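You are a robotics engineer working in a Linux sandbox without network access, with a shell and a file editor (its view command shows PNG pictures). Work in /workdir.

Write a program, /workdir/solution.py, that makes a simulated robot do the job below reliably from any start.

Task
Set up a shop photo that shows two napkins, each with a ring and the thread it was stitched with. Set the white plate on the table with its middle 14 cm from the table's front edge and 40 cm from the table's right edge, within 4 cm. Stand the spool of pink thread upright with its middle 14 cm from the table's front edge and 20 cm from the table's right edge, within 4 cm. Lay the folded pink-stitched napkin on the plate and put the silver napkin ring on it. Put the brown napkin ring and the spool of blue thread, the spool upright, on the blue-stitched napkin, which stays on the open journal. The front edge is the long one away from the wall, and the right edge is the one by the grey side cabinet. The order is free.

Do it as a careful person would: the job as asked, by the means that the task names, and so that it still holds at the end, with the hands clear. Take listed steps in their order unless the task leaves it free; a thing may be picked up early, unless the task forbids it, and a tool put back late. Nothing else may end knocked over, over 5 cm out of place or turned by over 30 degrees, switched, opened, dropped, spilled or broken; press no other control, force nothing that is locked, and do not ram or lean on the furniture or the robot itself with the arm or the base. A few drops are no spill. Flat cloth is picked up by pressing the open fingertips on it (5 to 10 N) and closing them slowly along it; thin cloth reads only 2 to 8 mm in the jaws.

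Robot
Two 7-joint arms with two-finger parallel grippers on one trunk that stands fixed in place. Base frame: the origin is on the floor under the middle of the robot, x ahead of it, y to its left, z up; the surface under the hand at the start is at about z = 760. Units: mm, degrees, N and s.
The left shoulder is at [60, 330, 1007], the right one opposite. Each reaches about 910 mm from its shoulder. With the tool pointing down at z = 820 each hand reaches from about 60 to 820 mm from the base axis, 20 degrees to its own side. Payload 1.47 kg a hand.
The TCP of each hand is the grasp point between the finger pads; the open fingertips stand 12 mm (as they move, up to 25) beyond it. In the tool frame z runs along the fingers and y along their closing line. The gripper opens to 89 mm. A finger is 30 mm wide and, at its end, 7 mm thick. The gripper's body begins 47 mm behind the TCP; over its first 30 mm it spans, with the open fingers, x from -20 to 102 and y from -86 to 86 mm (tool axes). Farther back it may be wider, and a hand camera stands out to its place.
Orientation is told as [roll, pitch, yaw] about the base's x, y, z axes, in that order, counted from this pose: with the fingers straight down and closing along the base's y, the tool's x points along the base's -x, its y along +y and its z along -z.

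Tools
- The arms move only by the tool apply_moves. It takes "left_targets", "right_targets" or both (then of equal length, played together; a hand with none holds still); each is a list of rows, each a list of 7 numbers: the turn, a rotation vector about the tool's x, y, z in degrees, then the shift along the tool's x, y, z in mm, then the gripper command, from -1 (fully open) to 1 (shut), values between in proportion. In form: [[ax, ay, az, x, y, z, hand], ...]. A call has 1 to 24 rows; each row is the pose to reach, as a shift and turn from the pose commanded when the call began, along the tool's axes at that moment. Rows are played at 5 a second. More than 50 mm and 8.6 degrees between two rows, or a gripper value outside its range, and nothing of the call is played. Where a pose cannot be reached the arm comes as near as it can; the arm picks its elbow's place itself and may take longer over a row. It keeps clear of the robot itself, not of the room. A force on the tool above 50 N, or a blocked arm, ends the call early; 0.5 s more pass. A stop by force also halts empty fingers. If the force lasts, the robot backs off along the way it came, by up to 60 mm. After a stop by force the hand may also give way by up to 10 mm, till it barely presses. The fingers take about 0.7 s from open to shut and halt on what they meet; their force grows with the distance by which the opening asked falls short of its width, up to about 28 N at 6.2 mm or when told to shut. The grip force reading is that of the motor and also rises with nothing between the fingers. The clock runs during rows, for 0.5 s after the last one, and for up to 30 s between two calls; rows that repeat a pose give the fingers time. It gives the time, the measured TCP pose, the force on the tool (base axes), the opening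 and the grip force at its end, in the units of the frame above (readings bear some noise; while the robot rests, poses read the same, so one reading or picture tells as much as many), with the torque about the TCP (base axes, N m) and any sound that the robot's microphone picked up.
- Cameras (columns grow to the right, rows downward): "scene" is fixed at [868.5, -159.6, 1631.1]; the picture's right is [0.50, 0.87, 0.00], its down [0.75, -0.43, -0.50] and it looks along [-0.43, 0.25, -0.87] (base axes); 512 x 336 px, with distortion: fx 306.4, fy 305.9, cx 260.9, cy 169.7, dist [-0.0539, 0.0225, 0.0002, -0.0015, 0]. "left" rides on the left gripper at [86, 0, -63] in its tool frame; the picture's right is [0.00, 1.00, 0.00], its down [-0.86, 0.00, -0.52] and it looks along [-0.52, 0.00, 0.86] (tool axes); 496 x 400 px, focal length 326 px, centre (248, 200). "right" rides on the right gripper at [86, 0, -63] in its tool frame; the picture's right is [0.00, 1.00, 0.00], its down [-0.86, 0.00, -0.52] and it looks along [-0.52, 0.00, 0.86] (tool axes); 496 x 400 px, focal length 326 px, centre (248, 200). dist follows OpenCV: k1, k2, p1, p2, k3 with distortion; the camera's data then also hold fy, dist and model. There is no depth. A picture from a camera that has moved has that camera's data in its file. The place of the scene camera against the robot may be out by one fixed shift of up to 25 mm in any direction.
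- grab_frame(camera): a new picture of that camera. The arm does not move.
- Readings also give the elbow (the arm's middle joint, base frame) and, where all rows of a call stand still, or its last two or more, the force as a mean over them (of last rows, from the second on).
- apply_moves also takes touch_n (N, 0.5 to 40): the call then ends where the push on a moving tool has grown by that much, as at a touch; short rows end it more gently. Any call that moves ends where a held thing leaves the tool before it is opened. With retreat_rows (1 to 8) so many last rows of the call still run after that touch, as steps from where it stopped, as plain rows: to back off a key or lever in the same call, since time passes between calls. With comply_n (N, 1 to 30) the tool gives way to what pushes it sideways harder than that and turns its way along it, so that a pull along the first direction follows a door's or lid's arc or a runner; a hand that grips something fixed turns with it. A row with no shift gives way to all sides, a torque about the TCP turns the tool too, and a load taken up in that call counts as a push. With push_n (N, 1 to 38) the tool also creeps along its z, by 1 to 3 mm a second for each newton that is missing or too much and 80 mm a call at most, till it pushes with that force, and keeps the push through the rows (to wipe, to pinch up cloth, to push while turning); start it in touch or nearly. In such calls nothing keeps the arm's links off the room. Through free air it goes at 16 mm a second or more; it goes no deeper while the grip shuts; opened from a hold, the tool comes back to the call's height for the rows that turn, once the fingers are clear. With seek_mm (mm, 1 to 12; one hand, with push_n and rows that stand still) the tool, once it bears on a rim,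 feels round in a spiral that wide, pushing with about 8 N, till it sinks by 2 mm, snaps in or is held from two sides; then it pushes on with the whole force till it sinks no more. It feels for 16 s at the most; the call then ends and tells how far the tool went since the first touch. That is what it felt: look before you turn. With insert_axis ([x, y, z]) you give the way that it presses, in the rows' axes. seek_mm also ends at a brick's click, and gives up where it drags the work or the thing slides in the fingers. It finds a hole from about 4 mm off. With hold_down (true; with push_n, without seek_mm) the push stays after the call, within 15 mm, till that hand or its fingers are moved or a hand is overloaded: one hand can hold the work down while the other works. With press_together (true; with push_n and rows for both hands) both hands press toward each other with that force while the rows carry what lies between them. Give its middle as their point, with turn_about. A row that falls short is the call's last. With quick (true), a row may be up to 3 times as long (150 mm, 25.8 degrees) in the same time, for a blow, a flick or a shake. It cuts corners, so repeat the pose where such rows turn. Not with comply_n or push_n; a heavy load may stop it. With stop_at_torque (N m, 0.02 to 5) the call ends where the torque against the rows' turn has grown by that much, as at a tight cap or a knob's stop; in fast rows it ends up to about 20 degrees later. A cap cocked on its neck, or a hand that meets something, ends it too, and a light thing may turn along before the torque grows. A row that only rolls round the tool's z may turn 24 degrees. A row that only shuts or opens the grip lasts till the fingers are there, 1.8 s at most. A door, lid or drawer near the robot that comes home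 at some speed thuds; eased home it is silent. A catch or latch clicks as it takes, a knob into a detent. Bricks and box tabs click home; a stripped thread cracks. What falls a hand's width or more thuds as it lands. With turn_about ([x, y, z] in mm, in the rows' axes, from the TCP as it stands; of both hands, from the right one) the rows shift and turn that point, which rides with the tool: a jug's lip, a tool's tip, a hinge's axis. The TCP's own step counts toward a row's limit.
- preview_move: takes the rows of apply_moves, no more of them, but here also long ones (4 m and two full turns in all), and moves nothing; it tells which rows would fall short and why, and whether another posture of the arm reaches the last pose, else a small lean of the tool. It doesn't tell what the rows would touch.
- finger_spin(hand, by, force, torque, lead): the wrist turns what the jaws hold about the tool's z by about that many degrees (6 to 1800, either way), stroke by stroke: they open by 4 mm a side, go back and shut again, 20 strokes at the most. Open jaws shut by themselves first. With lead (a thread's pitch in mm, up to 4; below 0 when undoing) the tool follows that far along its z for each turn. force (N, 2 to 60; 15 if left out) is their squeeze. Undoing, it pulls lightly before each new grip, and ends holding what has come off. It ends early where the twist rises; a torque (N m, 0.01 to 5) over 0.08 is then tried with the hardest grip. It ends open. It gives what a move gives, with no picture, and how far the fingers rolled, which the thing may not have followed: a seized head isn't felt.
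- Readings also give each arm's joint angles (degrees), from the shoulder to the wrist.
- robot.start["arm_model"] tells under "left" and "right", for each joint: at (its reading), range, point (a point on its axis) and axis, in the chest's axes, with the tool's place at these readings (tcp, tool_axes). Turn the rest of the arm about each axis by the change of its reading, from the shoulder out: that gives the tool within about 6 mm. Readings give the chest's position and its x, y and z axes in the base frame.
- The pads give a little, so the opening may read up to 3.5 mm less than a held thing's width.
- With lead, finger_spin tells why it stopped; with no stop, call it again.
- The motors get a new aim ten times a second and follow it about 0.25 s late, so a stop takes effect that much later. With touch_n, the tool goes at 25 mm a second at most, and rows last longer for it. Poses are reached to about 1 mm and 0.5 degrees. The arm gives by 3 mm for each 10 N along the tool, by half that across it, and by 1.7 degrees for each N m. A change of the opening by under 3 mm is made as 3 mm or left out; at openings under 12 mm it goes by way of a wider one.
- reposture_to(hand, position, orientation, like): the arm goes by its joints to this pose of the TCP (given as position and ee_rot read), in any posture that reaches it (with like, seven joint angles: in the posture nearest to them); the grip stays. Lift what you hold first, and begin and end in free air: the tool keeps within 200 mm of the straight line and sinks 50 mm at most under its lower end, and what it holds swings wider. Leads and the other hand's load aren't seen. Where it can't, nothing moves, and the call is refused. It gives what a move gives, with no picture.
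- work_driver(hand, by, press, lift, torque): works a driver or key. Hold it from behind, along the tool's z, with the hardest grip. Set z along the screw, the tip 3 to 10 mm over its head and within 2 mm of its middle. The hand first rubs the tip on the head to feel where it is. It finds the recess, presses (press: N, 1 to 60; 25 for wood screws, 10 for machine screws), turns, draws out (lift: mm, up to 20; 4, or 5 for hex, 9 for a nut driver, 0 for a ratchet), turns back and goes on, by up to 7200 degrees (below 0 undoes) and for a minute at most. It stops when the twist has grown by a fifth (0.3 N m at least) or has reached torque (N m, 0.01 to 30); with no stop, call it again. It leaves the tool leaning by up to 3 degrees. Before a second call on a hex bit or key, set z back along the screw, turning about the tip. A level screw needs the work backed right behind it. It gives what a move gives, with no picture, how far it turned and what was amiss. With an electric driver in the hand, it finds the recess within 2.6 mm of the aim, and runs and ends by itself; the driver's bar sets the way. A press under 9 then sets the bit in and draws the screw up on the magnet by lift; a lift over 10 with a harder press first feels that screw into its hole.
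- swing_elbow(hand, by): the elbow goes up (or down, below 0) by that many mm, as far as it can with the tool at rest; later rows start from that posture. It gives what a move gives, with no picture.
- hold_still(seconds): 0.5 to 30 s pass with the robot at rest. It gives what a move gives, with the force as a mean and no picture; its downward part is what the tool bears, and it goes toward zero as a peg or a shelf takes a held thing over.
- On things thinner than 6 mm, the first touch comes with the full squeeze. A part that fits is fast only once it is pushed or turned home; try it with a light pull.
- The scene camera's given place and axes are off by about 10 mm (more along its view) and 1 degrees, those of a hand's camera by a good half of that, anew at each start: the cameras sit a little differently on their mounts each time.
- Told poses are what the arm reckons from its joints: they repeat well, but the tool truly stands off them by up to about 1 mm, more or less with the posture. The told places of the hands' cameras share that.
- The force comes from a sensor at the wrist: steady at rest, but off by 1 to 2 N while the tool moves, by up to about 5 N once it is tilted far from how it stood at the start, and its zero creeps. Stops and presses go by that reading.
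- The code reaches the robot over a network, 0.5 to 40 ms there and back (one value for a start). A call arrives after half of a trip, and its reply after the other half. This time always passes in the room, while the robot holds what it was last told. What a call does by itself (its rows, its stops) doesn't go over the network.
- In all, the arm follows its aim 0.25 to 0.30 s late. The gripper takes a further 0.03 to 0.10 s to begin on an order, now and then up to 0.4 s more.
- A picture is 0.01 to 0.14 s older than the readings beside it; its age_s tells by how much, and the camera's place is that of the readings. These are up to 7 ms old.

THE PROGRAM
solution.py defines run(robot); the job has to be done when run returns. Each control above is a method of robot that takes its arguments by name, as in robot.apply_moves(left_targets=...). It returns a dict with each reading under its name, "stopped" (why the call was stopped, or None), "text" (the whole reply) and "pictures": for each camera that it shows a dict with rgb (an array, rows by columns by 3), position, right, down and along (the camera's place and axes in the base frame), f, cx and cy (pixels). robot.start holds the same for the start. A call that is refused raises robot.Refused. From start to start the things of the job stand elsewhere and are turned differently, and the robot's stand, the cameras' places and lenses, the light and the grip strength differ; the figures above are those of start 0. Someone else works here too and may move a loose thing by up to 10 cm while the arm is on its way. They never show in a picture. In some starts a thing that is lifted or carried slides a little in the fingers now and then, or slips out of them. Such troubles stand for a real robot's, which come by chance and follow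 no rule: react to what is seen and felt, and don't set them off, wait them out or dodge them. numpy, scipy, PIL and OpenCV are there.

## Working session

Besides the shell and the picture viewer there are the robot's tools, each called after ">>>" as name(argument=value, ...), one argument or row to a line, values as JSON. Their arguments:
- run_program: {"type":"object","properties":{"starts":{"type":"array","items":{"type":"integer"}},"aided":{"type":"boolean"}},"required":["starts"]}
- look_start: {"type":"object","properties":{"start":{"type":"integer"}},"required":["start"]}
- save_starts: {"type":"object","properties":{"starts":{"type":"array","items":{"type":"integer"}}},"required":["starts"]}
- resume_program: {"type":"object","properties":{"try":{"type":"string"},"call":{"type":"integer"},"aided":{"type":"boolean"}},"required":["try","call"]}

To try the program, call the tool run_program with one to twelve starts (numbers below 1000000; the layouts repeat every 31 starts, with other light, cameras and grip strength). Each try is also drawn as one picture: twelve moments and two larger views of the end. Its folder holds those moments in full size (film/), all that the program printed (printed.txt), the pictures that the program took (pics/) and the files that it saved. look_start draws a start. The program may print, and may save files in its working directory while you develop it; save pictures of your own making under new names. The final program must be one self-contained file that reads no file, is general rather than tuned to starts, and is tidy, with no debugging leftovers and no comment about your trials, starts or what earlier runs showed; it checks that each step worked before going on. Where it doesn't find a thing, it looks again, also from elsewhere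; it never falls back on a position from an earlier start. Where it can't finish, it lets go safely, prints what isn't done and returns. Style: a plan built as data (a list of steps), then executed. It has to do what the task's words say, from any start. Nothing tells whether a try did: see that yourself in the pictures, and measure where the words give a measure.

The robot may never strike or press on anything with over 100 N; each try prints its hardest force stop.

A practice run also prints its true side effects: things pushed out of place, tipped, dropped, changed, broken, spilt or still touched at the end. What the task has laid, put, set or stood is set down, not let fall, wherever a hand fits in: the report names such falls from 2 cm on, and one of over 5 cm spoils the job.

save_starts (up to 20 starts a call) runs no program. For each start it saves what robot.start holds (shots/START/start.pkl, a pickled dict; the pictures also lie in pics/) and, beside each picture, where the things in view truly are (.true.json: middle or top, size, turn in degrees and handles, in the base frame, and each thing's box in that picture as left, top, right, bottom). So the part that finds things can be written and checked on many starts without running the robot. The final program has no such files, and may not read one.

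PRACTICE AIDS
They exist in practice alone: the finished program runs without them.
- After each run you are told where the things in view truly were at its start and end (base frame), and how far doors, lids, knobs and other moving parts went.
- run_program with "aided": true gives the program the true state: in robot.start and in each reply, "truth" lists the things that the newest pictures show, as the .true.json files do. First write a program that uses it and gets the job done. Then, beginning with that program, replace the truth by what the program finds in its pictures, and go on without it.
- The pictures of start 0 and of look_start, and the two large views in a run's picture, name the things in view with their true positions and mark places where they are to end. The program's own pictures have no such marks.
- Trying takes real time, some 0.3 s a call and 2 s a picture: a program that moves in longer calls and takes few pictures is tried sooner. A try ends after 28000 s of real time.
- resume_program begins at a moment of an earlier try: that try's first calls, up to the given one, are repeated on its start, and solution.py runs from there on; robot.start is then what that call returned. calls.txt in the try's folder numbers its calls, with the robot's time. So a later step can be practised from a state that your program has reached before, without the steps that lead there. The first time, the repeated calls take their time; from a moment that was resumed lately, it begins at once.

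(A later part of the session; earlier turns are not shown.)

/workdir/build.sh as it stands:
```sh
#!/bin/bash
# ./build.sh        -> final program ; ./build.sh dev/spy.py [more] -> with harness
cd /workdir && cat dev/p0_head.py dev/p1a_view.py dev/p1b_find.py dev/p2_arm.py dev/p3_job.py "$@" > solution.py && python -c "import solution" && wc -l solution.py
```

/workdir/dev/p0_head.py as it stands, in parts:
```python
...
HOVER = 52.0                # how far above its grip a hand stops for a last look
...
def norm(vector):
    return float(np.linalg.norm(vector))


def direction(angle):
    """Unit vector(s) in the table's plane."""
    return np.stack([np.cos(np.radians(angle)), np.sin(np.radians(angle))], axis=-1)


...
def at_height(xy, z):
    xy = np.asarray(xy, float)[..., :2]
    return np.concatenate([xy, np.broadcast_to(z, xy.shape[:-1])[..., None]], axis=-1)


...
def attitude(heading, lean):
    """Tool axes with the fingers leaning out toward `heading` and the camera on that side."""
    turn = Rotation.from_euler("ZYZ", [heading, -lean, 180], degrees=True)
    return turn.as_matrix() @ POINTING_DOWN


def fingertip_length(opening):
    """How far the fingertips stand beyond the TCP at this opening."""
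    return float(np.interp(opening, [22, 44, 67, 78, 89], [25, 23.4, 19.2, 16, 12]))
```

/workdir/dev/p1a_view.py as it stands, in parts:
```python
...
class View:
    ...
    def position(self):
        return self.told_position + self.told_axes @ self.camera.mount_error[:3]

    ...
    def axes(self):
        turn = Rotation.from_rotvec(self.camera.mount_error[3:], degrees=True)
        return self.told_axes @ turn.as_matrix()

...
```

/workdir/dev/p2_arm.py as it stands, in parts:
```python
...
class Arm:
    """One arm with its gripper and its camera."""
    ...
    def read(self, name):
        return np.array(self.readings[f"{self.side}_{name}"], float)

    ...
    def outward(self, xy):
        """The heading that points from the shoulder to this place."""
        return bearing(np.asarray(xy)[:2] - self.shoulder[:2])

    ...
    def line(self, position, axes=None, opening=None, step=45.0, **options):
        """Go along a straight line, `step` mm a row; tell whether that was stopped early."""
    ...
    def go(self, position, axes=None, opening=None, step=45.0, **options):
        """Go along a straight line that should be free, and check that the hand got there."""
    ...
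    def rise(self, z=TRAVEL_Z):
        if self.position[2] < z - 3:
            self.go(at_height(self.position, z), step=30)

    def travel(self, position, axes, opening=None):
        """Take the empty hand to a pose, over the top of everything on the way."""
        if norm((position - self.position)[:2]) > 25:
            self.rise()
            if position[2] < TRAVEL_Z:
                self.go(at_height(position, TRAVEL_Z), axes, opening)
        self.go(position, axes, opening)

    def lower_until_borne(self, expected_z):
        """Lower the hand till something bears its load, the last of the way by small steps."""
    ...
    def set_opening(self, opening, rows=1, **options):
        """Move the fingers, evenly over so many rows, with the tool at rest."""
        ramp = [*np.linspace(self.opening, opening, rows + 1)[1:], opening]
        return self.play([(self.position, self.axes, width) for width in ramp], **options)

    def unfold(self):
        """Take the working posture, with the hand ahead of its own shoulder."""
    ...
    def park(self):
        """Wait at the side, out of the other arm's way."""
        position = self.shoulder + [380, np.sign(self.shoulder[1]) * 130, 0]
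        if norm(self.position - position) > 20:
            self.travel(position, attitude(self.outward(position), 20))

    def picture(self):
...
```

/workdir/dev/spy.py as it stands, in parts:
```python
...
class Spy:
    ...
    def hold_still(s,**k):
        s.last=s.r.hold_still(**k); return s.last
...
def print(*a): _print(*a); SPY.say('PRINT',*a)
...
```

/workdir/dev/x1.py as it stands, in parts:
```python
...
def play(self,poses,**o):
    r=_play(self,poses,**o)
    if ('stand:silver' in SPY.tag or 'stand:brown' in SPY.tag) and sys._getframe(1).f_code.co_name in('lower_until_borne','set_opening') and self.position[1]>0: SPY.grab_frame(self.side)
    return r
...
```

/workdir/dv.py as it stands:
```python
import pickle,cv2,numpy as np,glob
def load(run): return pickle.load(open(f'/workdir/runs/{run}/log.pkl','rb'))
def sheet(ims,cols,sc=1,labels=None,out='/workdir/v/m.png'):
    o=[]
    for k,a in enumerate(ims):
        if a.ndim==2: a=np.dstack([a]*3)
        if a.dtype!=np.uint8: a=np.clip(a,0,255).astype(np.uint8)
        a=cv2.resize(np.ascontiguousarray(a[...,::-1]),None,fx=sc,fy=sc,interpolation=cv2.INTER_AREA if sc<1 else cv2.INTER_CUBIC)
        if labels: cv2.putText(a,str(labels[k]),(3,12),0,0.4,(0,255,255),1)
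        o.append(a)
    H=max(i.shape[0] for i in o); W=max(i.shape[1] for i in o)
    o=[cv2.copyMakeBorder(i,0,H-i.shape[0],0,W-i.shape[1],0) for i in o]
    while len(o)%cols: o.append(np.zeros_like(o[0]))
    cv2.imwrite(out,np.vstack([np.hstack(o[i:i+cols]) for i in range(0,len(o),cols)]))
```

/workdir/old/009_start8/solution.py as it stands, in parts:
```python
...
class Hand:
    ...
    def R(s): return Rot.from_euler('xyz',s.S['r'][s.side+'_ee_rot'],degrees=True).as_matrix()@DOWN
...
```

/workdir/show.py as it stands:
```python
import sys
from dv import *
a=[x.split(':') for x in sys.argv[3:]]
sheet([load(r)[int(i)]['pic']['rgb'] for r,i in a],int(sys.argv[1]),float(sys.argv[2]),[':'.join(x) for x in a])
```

View /workdir/v/m.png

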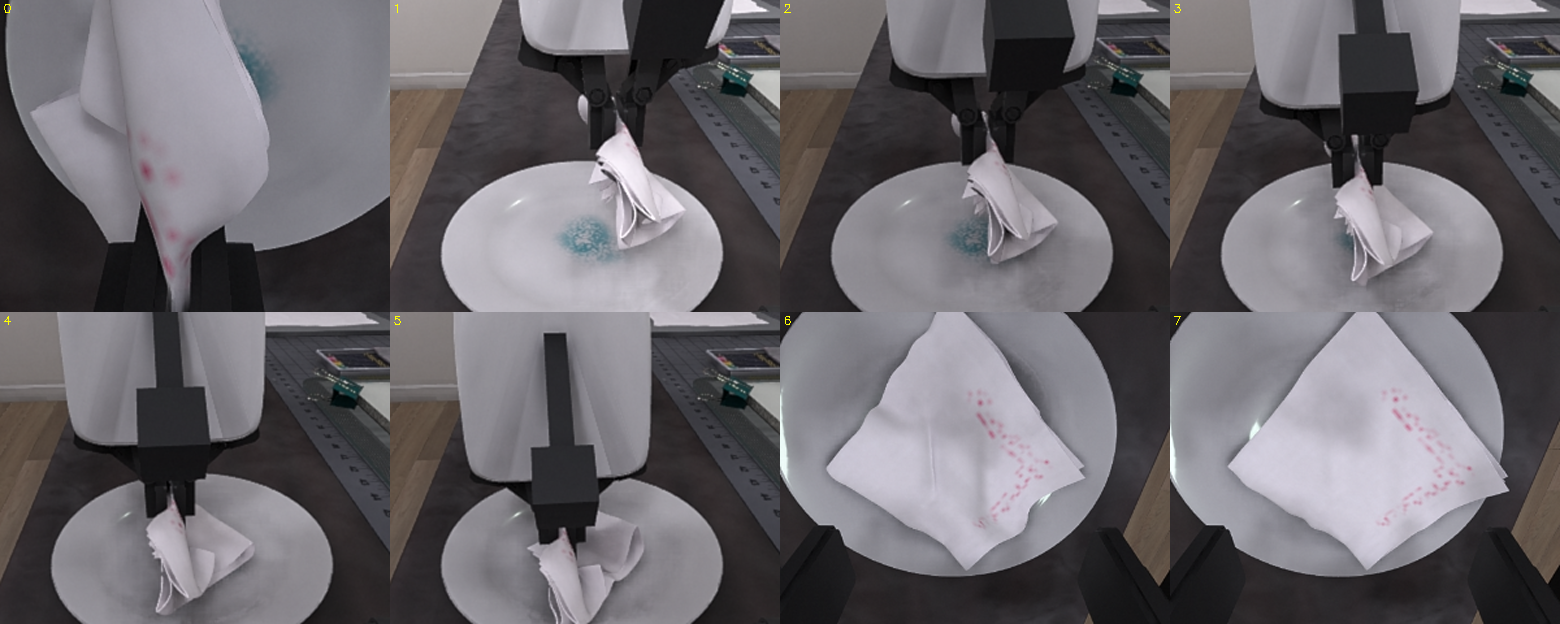

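```bash
cd /workdir && cat > dev/x4.py <<'E'
def run(robot):
    global SPY
    S=SPY=Spy(robot)
    try: trial(S)
    except Exception: print('EXC',traceback.format_exc()[-200:])
    pickle.dump(S.log,open('log.pkl','wb'))
def trial(S):
    L=Arm(S,'left'); R=Arm(S,'right'); R.unfold(); L.unfold(); R.park()
    C=lambda i:np.array(S.known[i]['centre'])
    def state():
        L.picture(); n=S.known['pnap']; c=np.array(n['own_corners']); o=C('pnap')-goal
        return f"off {o[0]:.0f},{o[1]:.0f} spread {max(norm(a-b) for a in c for b in c):.0f} top {n['top_z']:.0f} {n['lies_open']}"
    goal=C('plate'); c=C('pnap'); A=attitude(-90,0); d=np.array([1.,0,0]); p=c-13*d; op=89; g=goal-5*d
    L.travel(at_height(p,820),A,op); L.line(at_height(p,760),A,step=4,touch_n=2); L.set_opening(op,3,push_n=7); L.set_opening(0,int(op/5),push_n=7)
    L.go(at_height(p,875),A,step=8); L.go(at_height(g+36*d,875),A,step=14); L.picture(); hang=(np.array(S.known['pnap']['own_corners'])-L.position)[:,[0,2]].round().astype(int).tolist()
    L.line(g+36*d+[0,0,90],A,step=5); L.line(g+[0,0,48],A,step=4)
    L.line(at_height(L.position,775),A,step=4,touch_n=3); L.set_opening(0,3,push_n=5); L.set_opening(op,int(op/5),push_n=5); L.rise(830); a=state()
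    L.go(at_height(goal,815),A,45); L.line(at_height(L.position,775),A,step=5,touch_n=2); L.set_opening(45,2,push_n=5); L.set_opening(op,9,push_n=5); L.rise(850); print(hang,a,'|',state()); L.park()
    def st():
        a=C('pnap'); R.picture(); o=(C('pnap')-a)[:2].astype(int); return f"{o[0]},{o[1]}" if o.any() else '-'
    name='silver'
    for lean,low in ((10,14),(28,7),(10,14),(28,7),(10,7),(10,3)):
        cos,sin=direction(lean); A=attitude(R.outward(C(name)),lean)
        for _ in range(4):
            foot=C(name)-[0,0,14]; P=foot+[0,0,low+9*cos+15*sin]-(fingertip_length(46)-9)*A[:,2]
            R.travel(P-50*A[:,2],A,66); S.hold_still(seconds=1); R.picture()
            if norm(C(name)-[0,0,14]-foot)<2: break
        R.line(P,A,step=5,touch_n=3); s0=st(); R.set_opening(42,3); R.set_opening(0); s1=st(); g=P[2]-foot[2]
        R.go(at_height(P,810+g),A,step=10); R.go(at_height(P+goal-foot,810+g),attitude(R.outward(goal),lean),step=14); s2=st()
        R.lower_until_borne(768+g); s3=st(); R.opening=42; R.set_opening(60,3); s4=st(); R.go(R.position-HOVER*R.axes[:,2],step=12); s5=st()
        print(lean,low,'down',s0,'shut',s1,'lift',s2,'set',s3,'open',s4,'away',s5,'ring',C(name)-goal)
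E
./build.sh dev/spy.py dev/x4.py
```

```text
1126 solution.py
```

>>> run_program(
  starts=[14,15,20],
  aided=true,
)

```text
start 14: the program ran to its end; ended at 229 s after 171 calls; force stops 0; side effects: none; picture: runs/021_start14/film.png
truly, at the start (base frame, mm): white plate middle [318.0, 33.0, 768.0], turned 2.0 degrees; table front strip top [345.0, 580.0, 760.0], turned -90.0 degrees; thread spool middle [546.0, -158.0, 783.0], turned -91.0 degrees; thread spool middle [762.0, -137.0, 783.0], turned -139.0 degrees; blue stitched napkin middle [766.0, 93.0, 785.0], its own corners [[850.0, 68.0, 783.0], [848.0, 74.0, 785.0], [844.0, 71.0, 786.0], [845.0, 69.0, 786.0]], 27% lying open; napkin ring middle [392.0, -130.0, 774.0], turned 156.0 degrees; pink stitched napkin middle [345.0, 460.0, 762.0], its own corners [[258.0, 460.0, 761.0], [261.0, 455.0, 762.0], [263.0, 458.0, 763.0], [262.0, 461.0, 763.0]], 27% lying open; napkin ring middle [307.0, -144.0, 774.0], turned -138.0 degrees; right clip lever middle [564.0, 20.0, 788.0], turned to -1.3 degrees (shut -29.0, open 20.0); binder clip middle [552.0, 11.0, 780.0], turned -52.0 degrees; left clip lever middle [562.0, 398.0, 788.0], turned to -1.4 degrees (shut -29.0, open 20.0)
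truly, at the end (base frame, mm): white plate middle [318.0, 33.0, 768.0], turned 2.0 degrees; table front strip top [345.0, 580.0, 760.0], turned -90.0 degrees; thread spool middle [546.0, -158.0, 783.0], turned -91.0 degrees; thread spool middle [762.0, -137.0, 783.0], turned -139.0 degrees; blue stitched napkin middle [766.0, 93.0, 785.0], its own corners [[850.0, 68.0, 783.0], [848.0, 74.0, 785.0], [844.0, 71.0, 786.0], [845.0, 69.0, 786.0]], 27% lying open; napkin ring middle [392.0, -130.0, 774.0], turned 156.0 degrees; pink stitched napkin middle [327.0, 23.0, 770.0], its own corners [[246.0, 18.0, 771.0], [248.0, 12.0, 775.0], [270.0, 23.0, 777.0], [249.0, 19.0, 779.0]], 26% lying open; napkin ring middle [318.0, 33.0, 782.0], turned -119.0 degrees; left clip lever middle [562.0, 398.0, 788.0], turned to -1.4 degrees (shut -29.0, open 20.0); binder clip middle [552.0, 11.0, 780.0], turned -52.0 degrees; right clip lever middle [564.0, 20.0, 788.0], turned to -1.3 degrees (shut -29.0, open 20.0); binder clip middle [549.0, 406.0, 780.0], turned -123.0 degrees; ink pencil middle [687.0, 516.0, 768.0], turned -90.0 degrees; ink pencil middle [689.0, 527.0, 768.0], turned -90.0 degrees; napkin box lid middle [700.0, 343.0, 808.0], turned to -0.0 degrees (shut 0.0, open 150.0); ink pencil middle [690.0, 538.0, 768.0], turned -90.0 degrees
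truly, parts that move: right clip lever turns from -29 (shut) to 20 (open) degrees: -1.3 at the start, -1.3 to -1.3 on the way, -1.3 at the end; left clip lever turns from -29 (shut) to 20 (open) degrees: -1.4 at the start, -1.4 to -1.4 on the way, -1.4 at the end; napkin box lid turns from 0 (shut) to 150 (open) degrees: -0 at the start, -0 to -0 on the way, -0 at the end; journal cover turns from 180 (shut) to 0 (open) degrees: -0 at the start, -0 to -0 on the way, -0 at the end
[[-7, -60], [-7, -56], [-8, -51], [-11, -49]] off -3,-1 spread 6 top 786 0.24 | off -3,-1 spread 7 top 781 0.26
10 14 down - shut - lift - set - open - away - ring [ 0.  1. 14.]
28 7 down - shut - lift - set 0,1 open - away - ring [ 0.  0. 14.]
10 14 down - shut - lift - set 12,-9 open 4,-2 away - ring [ 0.  1. 14.]
28 7 down - shut -1,0 lift - set - open - away - ring [-1. -1. 14.]
10 7 down - shut - lift - set -1,2 open 0,-1 away - ring [ 0.  0. 13.]
10 3 down - shut 0,1 lift -1,0 set 0,-1 open -1,0 away - ring [ 0.  0. 14.]

start 15: the program ran to its end; ended at 221 s after 172 calls; force stops 0; side effects: none; picture: runs/021_start15/film.png
truly, at the start (base frame, mm): white plate middle [442.0, 91.0, 768.0], turned 28.0 degrees; table front strip top [445.0, 580.0, 760.0], turned -90.0 degrees; thread spool middle [610.0, -136.0, 783.0], turned -18.0 degrees; thread spool middle [701.0, -144.0, 783.0], turned 151.0 degrees; blue stitched napkin middle [866.0, 93.0, 785.0], its own corners [[950.0, 68.0, 783.0], [948.0, 74.0, 785.0], [944.0, 71.0, 786.0], [945.0, 69.0, 786.0]], 27% lying open; napkin ring middle [551.0, -111.0, 774.0], turned -108.0 degrees; pink stitched napkin middle [445.0, 460.0, 762.0], its own corners [[358.0, 460.0, 761.0], [361.0, 455.0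, 762.0], [363.0, 458.0, 763.0], [362.0, 461.0, 763.0]], 27% lying open; napkin ring middle [426.0, -147.0, 774.0], turned 86.0 degrees; right clip lever middle [664.0, 20.0, 788.0], turned to -1.3 degrees (shut -29.0, open 20.0); binder clip middle [652.0, 11.0, 780.0], turned -52.0 degrees; left clip lever middle [662.0, 398.0, 788.0], turned to -1.4 degrees (shut -29.0, open 20.0); binder clip middle [649.0, 406.0, 780.0], turned -123.0 degrees
truly, at the end (base frame, mm): white plate middle [442.0, 91.0, 768.0], turned 28.0 degrees; table front strip top [445.0, 580.0, 760.0], turned -90.0 degrees; thread spool middle [610.0, -136.0, 783.0], turned -18.0 degrees; thread spool middle [701.0, -144.0, 783.0], turned 151.0 degrees; blue stitched napkin middle [866.0, 93.0, 785.0], its own corners [[950.0, 68.0, 783.0], [948.0, 74.0, 785.0], [944.0, 71.0, 786.0], [945.0, 69.0, 786.0]], 27% lying open; napkin ring middle [551.0, -111.0, 774.0], turned -108.0 degrees; pink stitched napkin middle [387.0, 132.0, 771.0], its own corners [[310.0, 126.0, 761.0], [310.0, 123.0, 762.0], [311.0, 127.0, 762.0], [309.0, 129.0, 762.0]], 25% lying open; napkin ring middle [442.0, 91.0, 781.0], turned 106.0 degrees; binder clip middle [652.0, 11.0, 780.0], turned -52.0 degrees; right clip lever middle [664.0, 20.0, 788.0], turned to -1.3 degrees (shut -29.0, open 20.0); left clip lever middle [662.0, 398.0, 788.0], turned to -1.4 degrees (shut -29.0, open 20.0); binder clip middle [649.0, 406.0, 780.0], turned -123.0 degrees; art journal middle [819.0, 116.0, 775.0], turned -90.0 degrees; stained plastic board middle [827.0, 79.0, 767.0], turned -90.0 degrees; ink pencil middle [789.0, 527.0, 768.0], turned -90.0 degrees; ink pencil middle [790.0, 538.0, 768.0], turned -90.0 degrees
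truly, parts that move: right clip lever turns from -29 (shut) to 20 (open) degrees: -1.3 at the start, -1.3 to -1.3 on the way, -1.3 at the end; left clip lever turns from -29 (shut) to 20 (open) degrees: -1.4 at the start, -1.4 to -1.4 on the way, -1.4 at the end; napkin box lid turns from 0 (shut) to 150 (open) degrees: -0 at the start, -0 to -0 on the way, -0 at the end; journal cover turns from 180 (shut) to 0 (open) degrees: -0 at the start, -0 to -0 on the way, -0 at the end
[[-9, -56], [-13, -53], [-14, -46], [-16, -46]] off 1,1 spread 6 top 781 0.25 | off -3,1 spread 8 top 782 0.26
10 14 down - shut - lift - set -11,4 open -4,2 away - ring [ 0.  1. 14.]
28 7 down - shut - lift - set - open - away - ring [ 1.  1. 14.]
10 14 down - shut - lift - set -14,14 open -10,9 away - ring [ 1. -2. 13.]
28 7 down - shut - lift - set - open - away - ring [ 0.  0. 14.]
10 7 down - shut - lift - set - open - away - ring [ 0.  0. 14.]
10 3 down - shut - lift - set -6,6 open -7,5 away - ring [ 0.  0. 13.]

start 20: the program ran to its end; ended at 215 s after 164 calls; force stops 0; side effects: none; picture: runs/021_start20/film.png
truly, at the start (base frame, mm): white plate middle [355.0, 66.0, 768.0], turned 81.0 degrees; table front strip top [345.0, 580.0, 760.0], turned -90.0 degrees; thread spool middle [591.0, -142.0, 783.0], turned -128.0 degrees; thread spool middle [664.0, -145.0, 783.0], turned -158.0 degrees; blue stitched napkin middle [766.0, 93.0, 785.0], its own corners [[850.0, 68.0, 783.0], [848.0, 74.0, 785.0], [844.0, 71.0, 786.0], [845.0, 69.0, 786.0]], 27% lying open; napkin ring middle [449.0, -83.0, 774.0], turned 88.0 degrees; pink stitched napkin middle [345.0, 460.0, 762.0], its own corners [[258.0, 460.0, 761.0], [261.0, 455.0, 762.0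], [263.0, 458.0, 763.0], [262.0, 461.0, 763.0]], 27% lying open; napkin ring middle [375.0, -92.0, 774.0], turned 167.0 degrees; left clip lever middle [562.0, 398.0, 788.0], turned to -1.4 degrees (shut -29.0, open 20.0); binder clip middle [549.0, 406.0, 780.0], turned -123.0 degrees; napkin box lid middle [700.0, 343.0, 808.0], turned to -0.0 degrees (shut 0.0, open 150.0); red stitched napkin middle [704.0, 345.0, 786.0], its own corners [[630.0, 389.0, 786.0], [630.0, 386.0, 786.0], [634.0, 387.0, 788.0], [634.0, 390.0, 788.0]], 27% lying open; clear napkin box middle [704.0, 344.0, 795.0], turned -76.0 degrees; right clip lever middle [564.0, 20.0, 788.0], turned to -1.3 degrees (shut -29.0, open 20.0); journal cover middle [720.0, 325.0, 776.0], turned to -0.0 degrees (shut 180.0, open 0.0); binder clip middle [552.0, 11.0, 780.0], turned -52.0 degrees
truly, at the end (base frame, mm): white plate middle [355.0, 66.0, 768.0], turned 81.0 degrees; table front strip top [345.0, 580.0, 760.0], turned -90.0 degrees; thread spool middle [591.0, -142.0, 783.0], turned -128.0 degrees; thread spool middle [664.0, -145.0, 783.0], turned -158.0 degrees; blue stitched napkin middle [766.0, 93.0, 785.0], its own corners [[850.0, 68.0, 783.0], [848.0, 74.0, 785.0], [844.0, 71.0, 786.0], [845.0, 69.0, 786.0]], 27% lying open; napkin ring middle [449.0, -83.0, 774.0], turned 88.0 degrees; pink stitched napkin middle [343.0, 75.0, 769.0], its own corners [[264.0, 79.0, 780.0], [264.0, 73.0, 780.0], [266.0, 78.0, 781.0], [265.0, 79.0, 784.0]], 26% lying open; napkin ring middle [355.0, 65.0, 782.0], turned -171.0 degrees; binder clip middle [552.0, 11.0, 780.0], turned -52.0 degrees; right clip lever middle [564.0, 20.0, 788.0], turned to -1.3 degrees (shut -29.0, open 20.0); left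 clip lever middle [562.0, 398.0, 788.0], turned to -1.4 degrees (shut -29.0, open 20.0); binder clip middle [549.0, 406.0, 780.0], turned -123.0 degrees; ink pencil middle [687.0, 516.0, 768.0], turned -90.0 degrees; ink pencil middle [689.0, 527.0, 768.0], turned -90.0 degrees; napkin box lid middle [700.0, 343.0, 808.0], turned to -0.0 degrees (shut 0.0, open 150.0); ink pencil middle [690.0, 538.0, 768.0], turned -90.0 degrees
truly, parts that move: left clip lever turns from -29 (shut) to 20 (open) degrees: -1.4 at the start, -1.4 to -1.4 on the way, -1.4 at the end; napkin box lid turns from 0 (shut) to 150 (open) degrees: -0 at the start, -0 to -0 on the way, -0 at the end; right clip lever turns from -29 (shut) to 20 (open) degrees: -1.3 at the start, -1.3 to -1.3 on the way, -1.3 at the end; journal cover turns from 180 (shut) to 0 (open) degrees: -0 at the start, -0 to -0 on the way, -0 at the end
[[-7, -60], [-10, -55], [-9, -51], [-11, -48]] off -1,-1 spread 7 top 783 0.24 | off -1,-1 spread 7 top 782 0.26
10 14 down - shut - lift - set - open - away - ring [-1.  0. 14.]
28 7 down - shut - lift - set - open - away - ring [ 1.  1. 14.]
10 14 down - shut - lift - set -1,0 open 1,0 away - ring [ 3.  2. 14.]
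28 7 down - shut - lift - set -2,1 open - away - ring [ 0.  0. 14.]
10 7 down - shut - lift - set -9,9 open - away - ring [ 1.  0. 14.]
10 3 down - shut - lift - set - open - away - ring [ 0. -1. 14.]
```

```bash
cd /workdir && python - <<'E'
s=open('dev/x4.py').read()
s=s.replace("for lean,low in ((10,14),(28,7),(10,14),(28,7),(10,7),(10,3)):\n","res={}\n    for mode in ('quick','light')*8:\n        lean,low=10,14\n")
s=s.replace("R.travel(P-50*A[:,2],A,66); S.hold_still(seconds=1); R.picture()","R.travel(P-50*A[:,2],A,66)\n            if not res: S.hold_still(seconds=1); R.picture()")
a=s.index("        R.line(P,A,step=5,touch_n=3); s0=st()")
s=s[:a]+'''        R.line(P,A,step=8); R.set_opening(42,3); R.set_opening(0); g=P[2]-foot[2]
        R.go(at_height(P,790+g),A,step=10); A=attitude(R.outward(goal),lean); R.go(at_height(P+goal-foot,790+g),A,step=14)
        if mode=='light':
            R.set_opening(R.width-2.5); f=float(R.read('grip_force')); R.lower_until_borne(768+g)
        else:
            R.go(at_height(R.position,780+g),A,step=4); p=R.position
            rows=[(p-[0,0,1.2*k],A,0) for k in range(1,22)]; rows+=[(rows[-1][0]+[0,0,2.5],A,0)]*2
            R.play(rows,touch_n=1.5,retreat_rows=2); f=R.upward_force
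        z=R.position[2]-g; R.opening=42; R.set_opening(60,3); R.go(R.position-50*R.axes[:,2],step=12)
        res.setdefault(mode,[]).append(f"{st()} z{z:.1f} f{f}")
    for k in res: print(k,' | '.join(res[k]))
'''
open('dev/x4.py','w').write(s)
E
./build.sh dev/spy.py dev/x4.py
```

```text
1136 solution.py
```

>>> run_program(
  starts=[15,21],
  aided=true,
)

```text
start 15: the program ran to its end; ended at 379 s after 260 calls; force stops 0; side effects: none; picture: runs/022_start15/film.png
truly, at the start (base frame, mm): white plate middle [442.0, 91.0, 768.0], turned 28.0 degrees; table front strip top [445.0, 580.0, 760.0], turned -90.0 degrees; thread spool middle [610.0, -136.0, 783.0], turned -18.0 degrees; thread spool middle [701.0, -144.0, 783.0], turned 151.0 degrees; blue stitched napkin middle [866.0, 93.0, 785.0], its own corners [[950.0, 68.0, 783.0], [948.0, 74.0, 785.0], [944.0, 71.0, 786.0], [945.0, 69.0, 786.0]], 27% lying open; napkin ring middle [551.0, -111.0, 774.0], turned -108.0 degrees; pink stitched napkin middle [445.0, 460.0, 762.0], its own corners [[358.0, 460.0, 761.0], [361.0, 455.0, 762.0], [363.0, 458.0, 763.0], [362.0, 461.0, 763.0]], 27% lying open; napkin ring middle [426.0, -147.0, 774.0], turned 86.0 degrees; right clip lever middle [664.0, 20.0, 788.0], turned to -1.3 degrees (shut -29.0, open 20.0); binder clip middle [652.0, 11.0, 780.0], turned -52.0 degrees; left clip lever middle [662.0, 398.0, 788.0], turned to -1.4 degrees (shut -29.0, open 20.0); binder clip middle [649.0, 406.0, 780.0], turned -123.0 degrees
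truly, at the end (base frame, mm): white plate middle [442.0, 91.0, 768.0], turned 28.0 degrees; table front strip top [445.0, 580.0, 760.0], turned -90.0 degrees; thread spool middle [610.0, -136.0, 783.0], turned -18.0 degrees; thread spool middle [701.0, -144.0, 783.0], turned 151.0 degrees; blue stitched napkin middle [866.0, 93.0, 785.0], its own corners [[950.0, 68.0, 783.0], [948.0, 74.0, 785.0], [944.0, 71.0, 786.0], [945.0, 69.0, 786.0]], 27% lying open; napkin ring middle [551.0, -111.0, 774.0], turned -108.0 degrees; pink stitched napkin middle [398.0, 146.0, 773.0], its own corners [[321.0, 128.0, 761.0], [321.0, 125.0, 764.0], [322.0, 129.0, 765.0], [323.0, 127.0, 772.0]], 24% lying open; napkin ring middle [442.0, 91.0, 780.0], turned 106.0 degrees; right clip lever middle [664.0, 20.0, 788.0], turned to -1.3 degrees (shut -29.0, open 20.0); binder clip middle [652.0, 11.0, 780.0], turned -52.0 degrees; left clip lever middle [662.0, 398.0, 788.0], turned to -1.4 degrees (shut -29.0, open 20.0); binder clip middle [649.0, 406.0, 780.0], turned -123.0 degrees; art journal middle [819.0, 116.0, 775.0], turned -90.0 degrees; stained plastic board middle [827.0, 79.0, 767.0], turned -90.0 degrees; ink pencil middle [789.0, 527.0, 768.0], turned -90.0 degrees; ink pencil middle [790.0, 538.0, 768.0], turned -90.0 degrees
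truly, parts that move: right clip lever turns from -29 (shut) to 20 (open) degrees: -1.3 at the start, -1.3 to -1.3 on the way, -1.3 at the end; left clip lever turns from -29 (shut) to 20 (open) degrees: -1.4 at the start, -1.4 to -1.4 on the way, -1.4 at the end; napkin box lid turns from 0 (shut) to 150 (open) degrees: -0 at the start, -0 to -0 on the way, -0 at the end; journal cover turns from 180 (shut) to 0 (open) degrees: -0 at the start, -0 to -0 on the way, -0 at the end
[[-9, -56], [-12, -53], [-15, -44], [-17, -45]] off 3,0 spread 8 top 780 0.26 | off -2,0 spread 8 top 783 0.25
quick - z769.8 f-0.2 | -9,8 z770.1 f-0.4 | -11,9 z770.1 f-0.7 | -6,7 z770.2 f-0.4 | - z769.7 f-0.5 | 1,1 z770.8 f-0.7 | 1,-1 z770.6 f-0.6 | - z769.4 f-0.5
light - z766.7 f7.0 | -7,12 z767.1 f6.5 | - z767.3 f6.7 | - z768.2 f6.8 | - z768.3 f6.4 | 3,5 z767.7 f6.5 | - z767.7 f6.4 | -14,14 z766.0 f7.2

start 21: the program ran to its end; ended at 413 s after 234 calls; force stops 0; side effects: none; picture: runs/022_start21/film.png
truly, at the start (base frame, mm): white plate middle [356.0, 74.0, 768.0], turned -93.0 degrees; table front strip top [395.0, 580.0, 760.0], turned -90.0 degrees; thread spool middle [568.0, -173.0, 783.0], turned 92.0 degrees; thread spool middle [789.0, -147.0, 783.0], turned 131.0 degrees; blue stitched napkin middle [816.0, 93.0, 785.0], its own corners [[900.0, 68.0, 783.0], [898.0, 74.0, 785.0], [894.0, 71.0, 786.0], [895.0, 69.0, 786.0]], 27% lying open; napkin ring middle [523.0, -104.0, 775.0], turned -1.0 degrees; pink stitched napkin middle [395.0, 460.0, 762.0], its own corners [[308.0, 460.0, 761.0], [311.0, 455.0, 762.0], [313.0, 458.0, 763.0], [312.0, 461.0, 763.0]], 27% lying open; napkin ring middle [306.0, -131.0, 774.0], turned 53.0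 degrees; left clip lever middle [612.0, 398.0, 788.0], turned to -1.4 degrees (shut -29.0, open 20.0); right clip lever middle [614.0, 20.0, 788.0], turned to -1.3 degrees (shut -29.0, open 20.0); binder clip middle [599.0, 406.0, 780.0], turned -123.0 degrees; binder clip middle [602.0, 11.0, 780.0], turned -52.0 degrees; napkin box lid middle [750.0, 343.0, 808.0], turned to -0.0 degrees (shut 0.0, open 150.0)
truly, at the end (base frame, mm): white plate middle [356.0, 74.0, 768.0], turned -93.0 degrees; table front strip top [395.0, 580.0, 760.0], turned -90.0 degrees; thread spool middle [568.0, -173.0, 783.0], turned 92.0 degrees; thread spool middle [789.0, -147.0, 783.0], turned 131.0 degrees; blue stitched napkin middle [816.0, 93.0, 785.0], its own corners [[900.0, 68.0, 783.0], [898.0, 74.0, 785.0], [894.0, 71.0, 786.0], [895.0, 69.0, 786.0]], 27% lying open; napkin ring middle [523.0, -104.0, 775.0], turned -1.0 degrees; pink stitched napkin middle [377.0, 80.0, 771.0], its own corners [[291.0, 92.0, 769.0], [292.0, 90.0, 769.0], [311.0, 60.0, 769.0], [314.0, 69.0, 769.0]], 26% lying open; napkin ring middle [356.0, 74.0, 782.0], turned 70.0 degrees; binder clip middle [602.0, 11.0, 780.0], turned -52.0 degrees; right clip lever middle [614.0, 20.0, 788.0], turned to -1.3 degrees (shut -29.0, open 20.0); left clip lever middle [612.0, 398.0, 788.0], turned to -1.4 degrees (shut -29.0, open 20.0); binder clip middle [599.0, 406.0, 780.0], turned -123.0 degrees; ink pencil middle [737.0, 516.0, 768.0], turned -90.0 degrees; ink pencil middle [739.0, 527.0, 768.0], turned -90.0 degrees; napkin box lid middle [750.0, 343.0, 808.0], turned to -0.0 degrees (shut 0.0, open 150.0); ink pencil middle [740.0, 538.0, 768.0], turned -90.0 degrees
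truly, parts that move: left clip lever turns from -29 (shut) to 20 (open) degrees: -1.4 at the start, -1.4 to -1.4 on the way, -1.4 at the end; right clip lever turns from -29 (shut) to 20 (open) degrees: -1.3 at the start, -1.3 to -1.3 on the way, -1.3 at the end; napkin box lid turns from 0 (shut) to 150 (open) degrees: -0 at the start, -0 to -0 on the way, -0 at the end; journal cover turns from 180 (shut) to 0 (open) degrees: -0 at the start, -0 to -0 on the way, -0 at the end
[[-8, -63], [-11, -56], [-11, -53], [-14, -49]] off 2,0 spread 6 top 781 0.25 | off -1,0 spread 7 top 782 0.26
quick 14,-9 z769.3 f-0.4 | -7,6 z770.3 f-0.4 | -4,2 z772.1 f-0.3 | - z769.4 f2.0 | -1,0 z771.7 f-0.1 | -1,0 z772.7 f-0.2 | -1,0 z773.0 f-0.4 | -1,0 z772.1 f-0.4
light 9,16 z778.9 f7.0 | 19,-12 z777.9 f6.9 | -2,1 z770.7 f10.3 | -1,1 z769.6 f10.1 | -1,0 z769.5 f10.3 | 0,1 z768.1 f10.1 | -1,0 z768.0 f9.2 | - z769.9 f9.5
```

```bash
cd /workdir && python - <<'E'
s=open('dev/x4.py').read()
s=s.replace("('quick','light')*8","(772.5,770.5)*9")
a=s.index("        if mode=='light':"); b=s.index("        z=R.position[2]-g")
s=s[:a]+"        R.line(at_height(R.position,mode+g),A,step=2.5,touch_n=1.5); f=R.upward_force\n"+s[b:]
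s=s.replace('f"{st()} z{z:.1f} f{f}"','f"{st()} z{z:.1f} t{S.known[name][\'tilt\']} e{norm((C(name)-goal)[:2]):.0f}"')
open('dev/x4.py','w').write(s)
E
./build.sh dev/spy.py dev/x4.py
```

```text
1131 solution.py
```

>>> run_program(
  starts=[15,21],
  aided=true,
)

```text
start 15: the program ran to its end; ended at 330 s after 211 calls; force stops 0; side effects: none; picture: runs/023_start15/film.png
truly, at the start (base frame, mm): white plate middle [442.0, 91.0, 768.0], turned 28.0 degrees; table front strip top [445.0, 580.0, 760.0], turned -90.0 degrees; thread spool middle [610.0, -136.0, 783.0], turned -18.0 degrees; thread spool middle [701.0, -144.0, 783.0], turned 151.0 degrees; blue stitched napkin middle [866.0, 93.0, 785.0], its own corners [[950.0, 68.0, 783.0], [948.0, 74.0, 785.0], [944.0, 71.0, 786.0], [945.0, 69.0, 786.0]], 27% lying open; napkin ring middle [551.0, -111.0, 774.0], turned -108.0 degrees; pink stitched napkin middle [445.0, 460.0, 762.0], its own corners [[358.0, 460.0, 761.0], [361.0, 455.0, 762.0], [363.0, 458.0, 763.0], [362.0, 461.0, 763.0]], 27% lying open; napkin ring middle [426.0, -147.0, 774.0], turned 86.0 degrees; right clip lever middle [664.0, 20.0, 788.0], turned to -1.3 degrees (shut -29.0, open 20.0); binder clip middle [652.0, 11.0, 780.0], turned -52.0 degrees; left clip lever middle [662.0, 398.0, 788.0], turned to -1.4 degrees (shut -29.0, open 20.0); binder clip middle [649.0, 406.0, 780.0], turned -123.0 degrees
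truly, at the end (base frame, mm): white plate middle [442.0, 91.0, 768.0], turned 28.0 degrees; table front strip top [445.0, 580.0, 760.0], turned -90.0 degrees; thread spool middle [610.0, -136.0, 783.0], turned -18.0 degrees; thread spool middle [701.0, -144.0, 783.0], turned 151.0 degrees; blue stitched napkin middle [866.0, 93.0, 785.0], its own corners [[950.0, 68.0, 783.0], [948.0, 74.0, 785.0], [944.0, 71.0, 786.0], [945.0, 69.0, 786.0]], 27% lying open; napkin ring middle [551.0, -111.0, 774.0], turned -108.0 degrees; pink stitched napkin middle [438.0, 91.0, 768.0], its own corners [[357.0, 91.0, 775.0], [358.0, 86.0, 776.0], [360.0, 90.0, 776.0], [358.0, 93.0, 782.0]], 26% lying open; napkin ring middle [442.0, 91.0, 782.0], turned 96.0 degrees; right clip lever middle [664.0, 20.0, 788.0], turned to -1.3 degrees (shut -29.0, open 20.0); binder clip middle [652.0, 11.0, 780.0], turned -52.0 degrees; left clip lever middle [662.0, 398.0, 788.0], turned to -1.4 degrees (shut -29.0, open 20.0); binder clip middle [649.0, 406.0, 780.0], turned -123.0 degrees; art journal middle [819.0, 116.0, 775.0], turned -90.0 degrees; stained plastic board middle [827.0, 79.0, 767.0], turned -90.0 degrees; ink pencil middle [789.0, 527.0, 768.0], turned -90.0 degrees; ink pencil middle [790.0, 538.0, 768.0], turned -90.0 degrees
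truly, parts that move: right clip lever turns from -29 (shut) to 20 (open) degrees: -1.3 at the start, -1.3 to -1.3 on the way, -1.3 at the end; left clip lever turns from -29 (shut) to 20 (open) degrees: -1.4 at the start, -1.4 to -1.4 on the way, -1.4 at the end; napkin box lid turns from 0 (shut) to 150 (open) degrees: -0 at the start, -0 to -0 on the way, -0 at the end; journal cover turns from 180 (shut) to 0 (open) degrees: -0 at the start, -0 to -0 on the way, -0 at the end
[[-8, -56], [-12, -53], [-15, -44], [-17, -45]] off 4,0 spread 7 top 780 0.25 | off -4,0 spread 9 top 782 0.26
772.5 - z771.9 t0 e0 | - z772.7 t0 e0 | - z772.1 t0 e0 | - z771.4 t0 e0 | - z772.7 t0 e1 | - z772.6 t0 e0 | - z772.9 t0 e0 | - z772.6 t0 e0 | - z772.4 t0 e1
770.5 - z770.0 t0 e0 | - z771.3 t0 e1 | - z770.9 t0 e1 | - z770.3 t0 e1 | - z770.0 t0 e1 | - z770.5 t0 e1 | - z770.3 t0 e1 | - z770.3 t0 e1 | - z769.7 t0 e0

start 21: the program ran to its end; ended at 338 s after 210 calls; force stops 0; side effects: none; picture: runs/023_start21/film.png
truly, at the start (base frame, mm): white plate middle [356.0, 74.0, 768.0], turned -93.0 degrees; table front strip top [395.0, 580.0, 760.0], turned -90.0 degrees; thread spool middle [568.0, -173.0, 783.0], turned 92.0 degrees; thread spool middle [789.0, -147.0, 783.0], turned 131.0 degrees; blue stitched napkin middle [816.0, 93.0, 785.0], its own corners [[900.0, 68.0, 783.0], [898.0, 74.0, 785.0], [894.0, 71.0, 786.0], [895.0, 69.0, 786.0]], 27% lying open; napkin ring middle [523.0, -104.0, 775.0], turned -1.0 degrees; pink stitched napkin middle [395.0, 460.0, 762.0], its own corners [[308.0, 460.0, 761.0], [311.0, 455.0, 762.0], [313.0, 458.0, 763.0], [312.0, 461.0, 763.0]], 27% lying open; napkin ring middle [306.0, -131.0, 774.0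], turned 53.0 degrees; left clip lever middle [612.0, 398.0, 788.0], turned to -1.4 degrees (shut -29.0, open 20.0); right clip lever middle [614.0, 20.0, 788.0], turned to -1.3 degrees (shut -29.0, open 20.0); binder clip middle [599.0, 406.0, 780.0], turned -123.0 degrees; binder clip middle [602.0, 11.0, 780.0], turned -52.0 degrees; napkin box lid middle [750.0, 343.0, 808.0], turned to -0.0 degrees (shut 0.0, open 150.0)
truly, at the end (base frame, mm): white plate middle [356.0, 74.0, 768.0], turned -93.0 degrees; table front strip top [395.0, 580.0, 760.0], turned -90.0 degrees; thread spool middle [568.0, -173.0, 783.0], turned 92.0 degrees; thread spool middle [789.0, -147.0, 783.0], turned 131.0 degrees; blue stitched napkin middle [816.0, 93.0, 785.0], its own corners [[900.0, 68.0, 783.0], [898.0, 74.0, 785.0], [894.0, 71.0, 786.0], [895.0, 69.0, 786.0]], 27% lying open; napkin ring middle [523.0, -104.0, 775.0], turned -1.0 degrees; pink stitched napkin middle [356.0, 74.0, 768.0], its own corners [[274.0, 71.0, 774.0], [277.0, 67.0, 774.0], [277.0, 72.0, 774.0], [275.0, 73.0, 776.0]], 26% lying open; napkin ring middle [356.0, 74.0, 782.0], turned 69.0 degrees; binder clip middle [602.0, 11.0, 780.0], turned -52.0 degrees; right clip lever middle [614.0, 20.0, 788.0], turned to -1.3 degrees (shut -29.0, open 20.0); left clip lever middle [612.0, 398.0, 788.0], turned to -1.4 degrees (shut -29.0, open 20.0); binder clip middle [599.0, 406.0, 780.0], turned -123.0 degrees; ink pencil middle [737.0, 516.0, 768.0], turned -90.0 degrees; ink pencil middle [739.0, 527.0, 768.0], turned -90.0 degrees; napkin box lid middle [750.0, 343.0, 808.0], turned to -0.0 degrees (shut 0.0, open 150.0); ink pencil middle [740.0, 538.0, 768.0], turned -90.0 degrees
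truly, parts that move: left clip lever turns from -29 (shut) to 20 (open) degrees: -1.4 at the start, -1.4 to -1.4 on the way, -1.4 at the end; right clip lever turns from -29 (shut) to 20 (open) degrees: -1.3 at the start, -1.3 to -1.3 on the way, -1.3 at the end; napkin box lid turns from 0 (shut) to 150 (open) degrees: -0 at the start, -0 to -0 on the way, -0 at the end; journal cover turns from 180 (shut) to 0 (open) degrees: -0 at the start, -0 to -0 on the way, -0 at the end
[[-8, -63], [-11, -56], [-11, -53], [-14, -49]] off 2,0 spread 6 top 781 0.25 | off -1,0 spread 7 top 782 0.26
772.5 - z772.4 t0 e0 | - z772.7 t0 e0 | - z773.2 t0 e1 | - z772.9 t0 e0 | - z771.9 t0 e0 | - z772.2 t0 e0 | - z772.4 t0 e0 | 1,0 z774.2 t0 e2 | - z772.8 t0 e1
770.5 - z770.5 t0 e1 | - z770.3 t0 e0 | - z771.0 t0 e0 | - z770.8 t0 e0 | - z770.1 t0 e1 | - z770.7 t0 e1 | - z770.6 t0 e0 | - z770.3 t0 e1 | - z770.6 t0 e0
```

```bash
cd /workdir
python show.py 4 0.8 013_start16:{23,38,39,45} 013_start15:{26,45,46,47}
```

```text
(no output)
```

View /workdir/v/m.png

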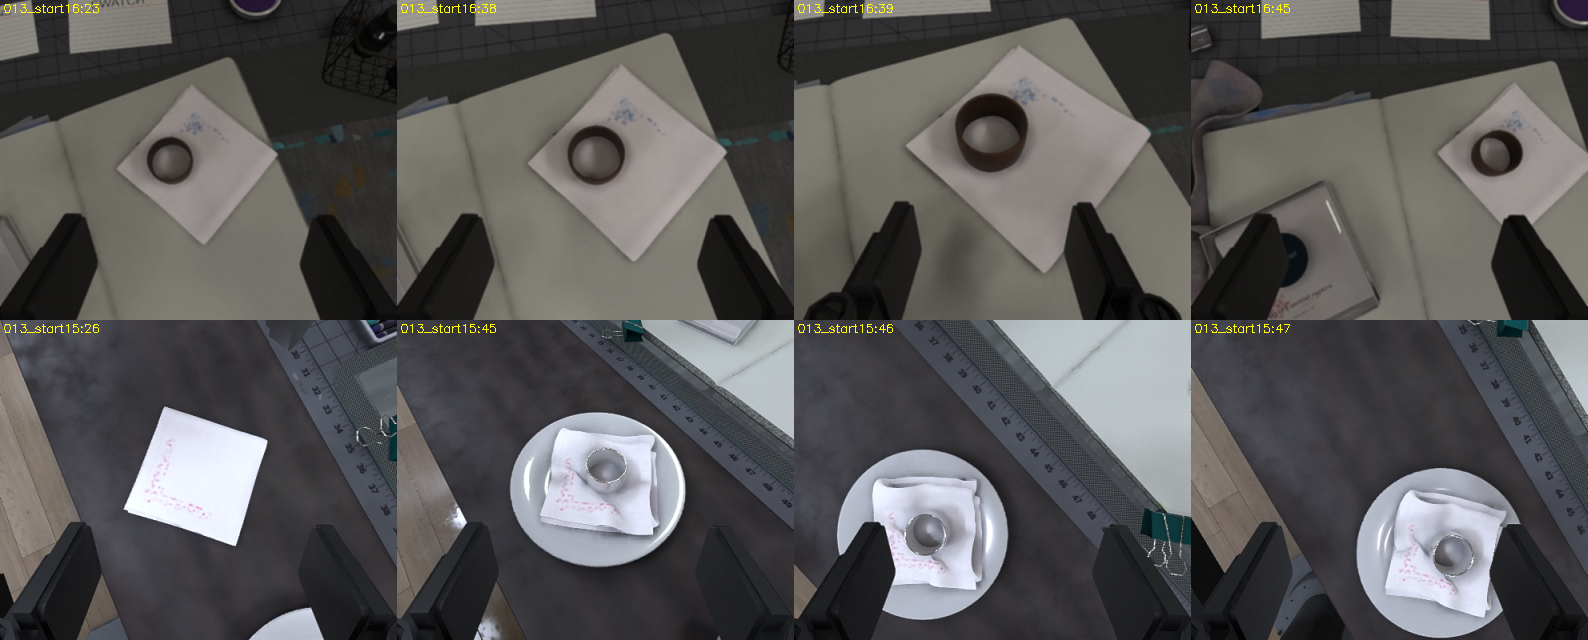

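```bash
cd /workdir && cat ev.py dv.py
```

```text
import sys,os,time
from dv import *
src=''.join(open(f).read() for f in sorted(glob.glob('/workdir/dev/p[01]*.py')))
exec(src)
def fingers_of(p,A,w):
    tip=fingertip_length(w)
    sh=np.array([(x,w/2+y,z) for x in (-15,15) for z,t in ((tip,7),(tip-35,14),(-47,30)) for y in (0,t)])
    return [p+(sh*[1,s,1])@A.T for s in (1,-1)]
def mk(e,cam):
    c=e['cam']; r=e['read']; A=Rotation.from_euler('xyz',r[c+'_ee_rot'],degrees=True).as_matrix()@POINTING_DOWN
    return View(e['pic'],cam,fingers_of(np.array(r[c+'_position']),A,r[c+'_gripper_width']))
def calib(run,L):
    f=f'/workdir/runs/{run}/cal2.pkl'
    if not os.path.exists(f):
        out={}
        for c in ('left','right'):
            cam=Camera(); n=cam.calibrate([mk(e,cam) for e in L if e['cam']==c and e['tag'] in ('calib','survey','bnap')]); out[c]=(cam.mount_error,cam.cast,n)
        pickle.dump(out,open(f,'wb'))
    out={}
    for c,(m,w,n) in pickle.load(open(f,'rb')).items():
        out[c]=Camera(); out[c].mount_error=m; out[c].cast=w; out[c].n=n; out[c].white=np.median([mk(e,out[c]).white for e in L if e['cam']==c][:6])
    return out
def runs(pat='00[78]_*'): return sorted([r.split('/')[-2] for r in glob.glob(f'/workdir/runs/{pat}/log.pkl')],key=lambda r:(r[:3],int(r.split('start')[1])))
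def each(pat='00[78]_*',cond=lambda e:True):
    for r in runs(pat):
        L=load(r); C=calib(r,L)
        for i,e in enumerate(L):
            if e['cam']!='scene' and cond(e): yield r,i,e,mk(e,C[e['cam']])
def true_top(e,i):
    k=e['known'].get(i)
    if k is None or not any(t==k for t in e['truth']): return None
    c=np.array(k['centre'])
    if 'foot_top_z' in k: c[2]=k['foot_top_z'][1]
    return c
def pc(a): return np.round(np.percentile(a,[0,2,10,50,90,98,100],axis=0).T,3).tolist() if len(a) else None
np.set_printoptions(precision=2,suppress=True,linewidth=200)
import pickle,cv2,numpy as np,glob
def load(run): return pickle.load(open(f'/workdir/runs/{run}/log.pkl','rb'))
def sheet(ims,cols,sc=1,labels=None,out='/workdir/v/m.png'):
    o=[]
    for k,a in enumerate(ims):
        if a.ndim==2: a=np.dstack([a]*3)
        if a.dtype!=np.uint8: a=np.clip(a,0,255).astype(np.uint8)
        a=cv2.resize(np.ascontiguousarray(a[...,::-1]),None,fx=sc,fy=sc,interpolation=cv2.INTER_AREA if sc<1 else cv2.INTER_CUBIC)
        if labels: cv2.putText(a,str(labels[k]),(3,12),0,0.4,(0,255,255),1)
        o.append(a)
    H=max(i.shape[0] for i in o); W=max(i.shape[1] for i in o)
    o=[cv2.copyMakeBorder(i,0,H-i.shape[0],0,W-i.shape[1],0) for i in o]
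    while len(o)%cols: o.append(np.zeros_like(o[0]))
    cv2.imwrite(out,np.vstack([np.hstack(o[i:i+cols]) for i in range(0,len(o),cols)]))
```

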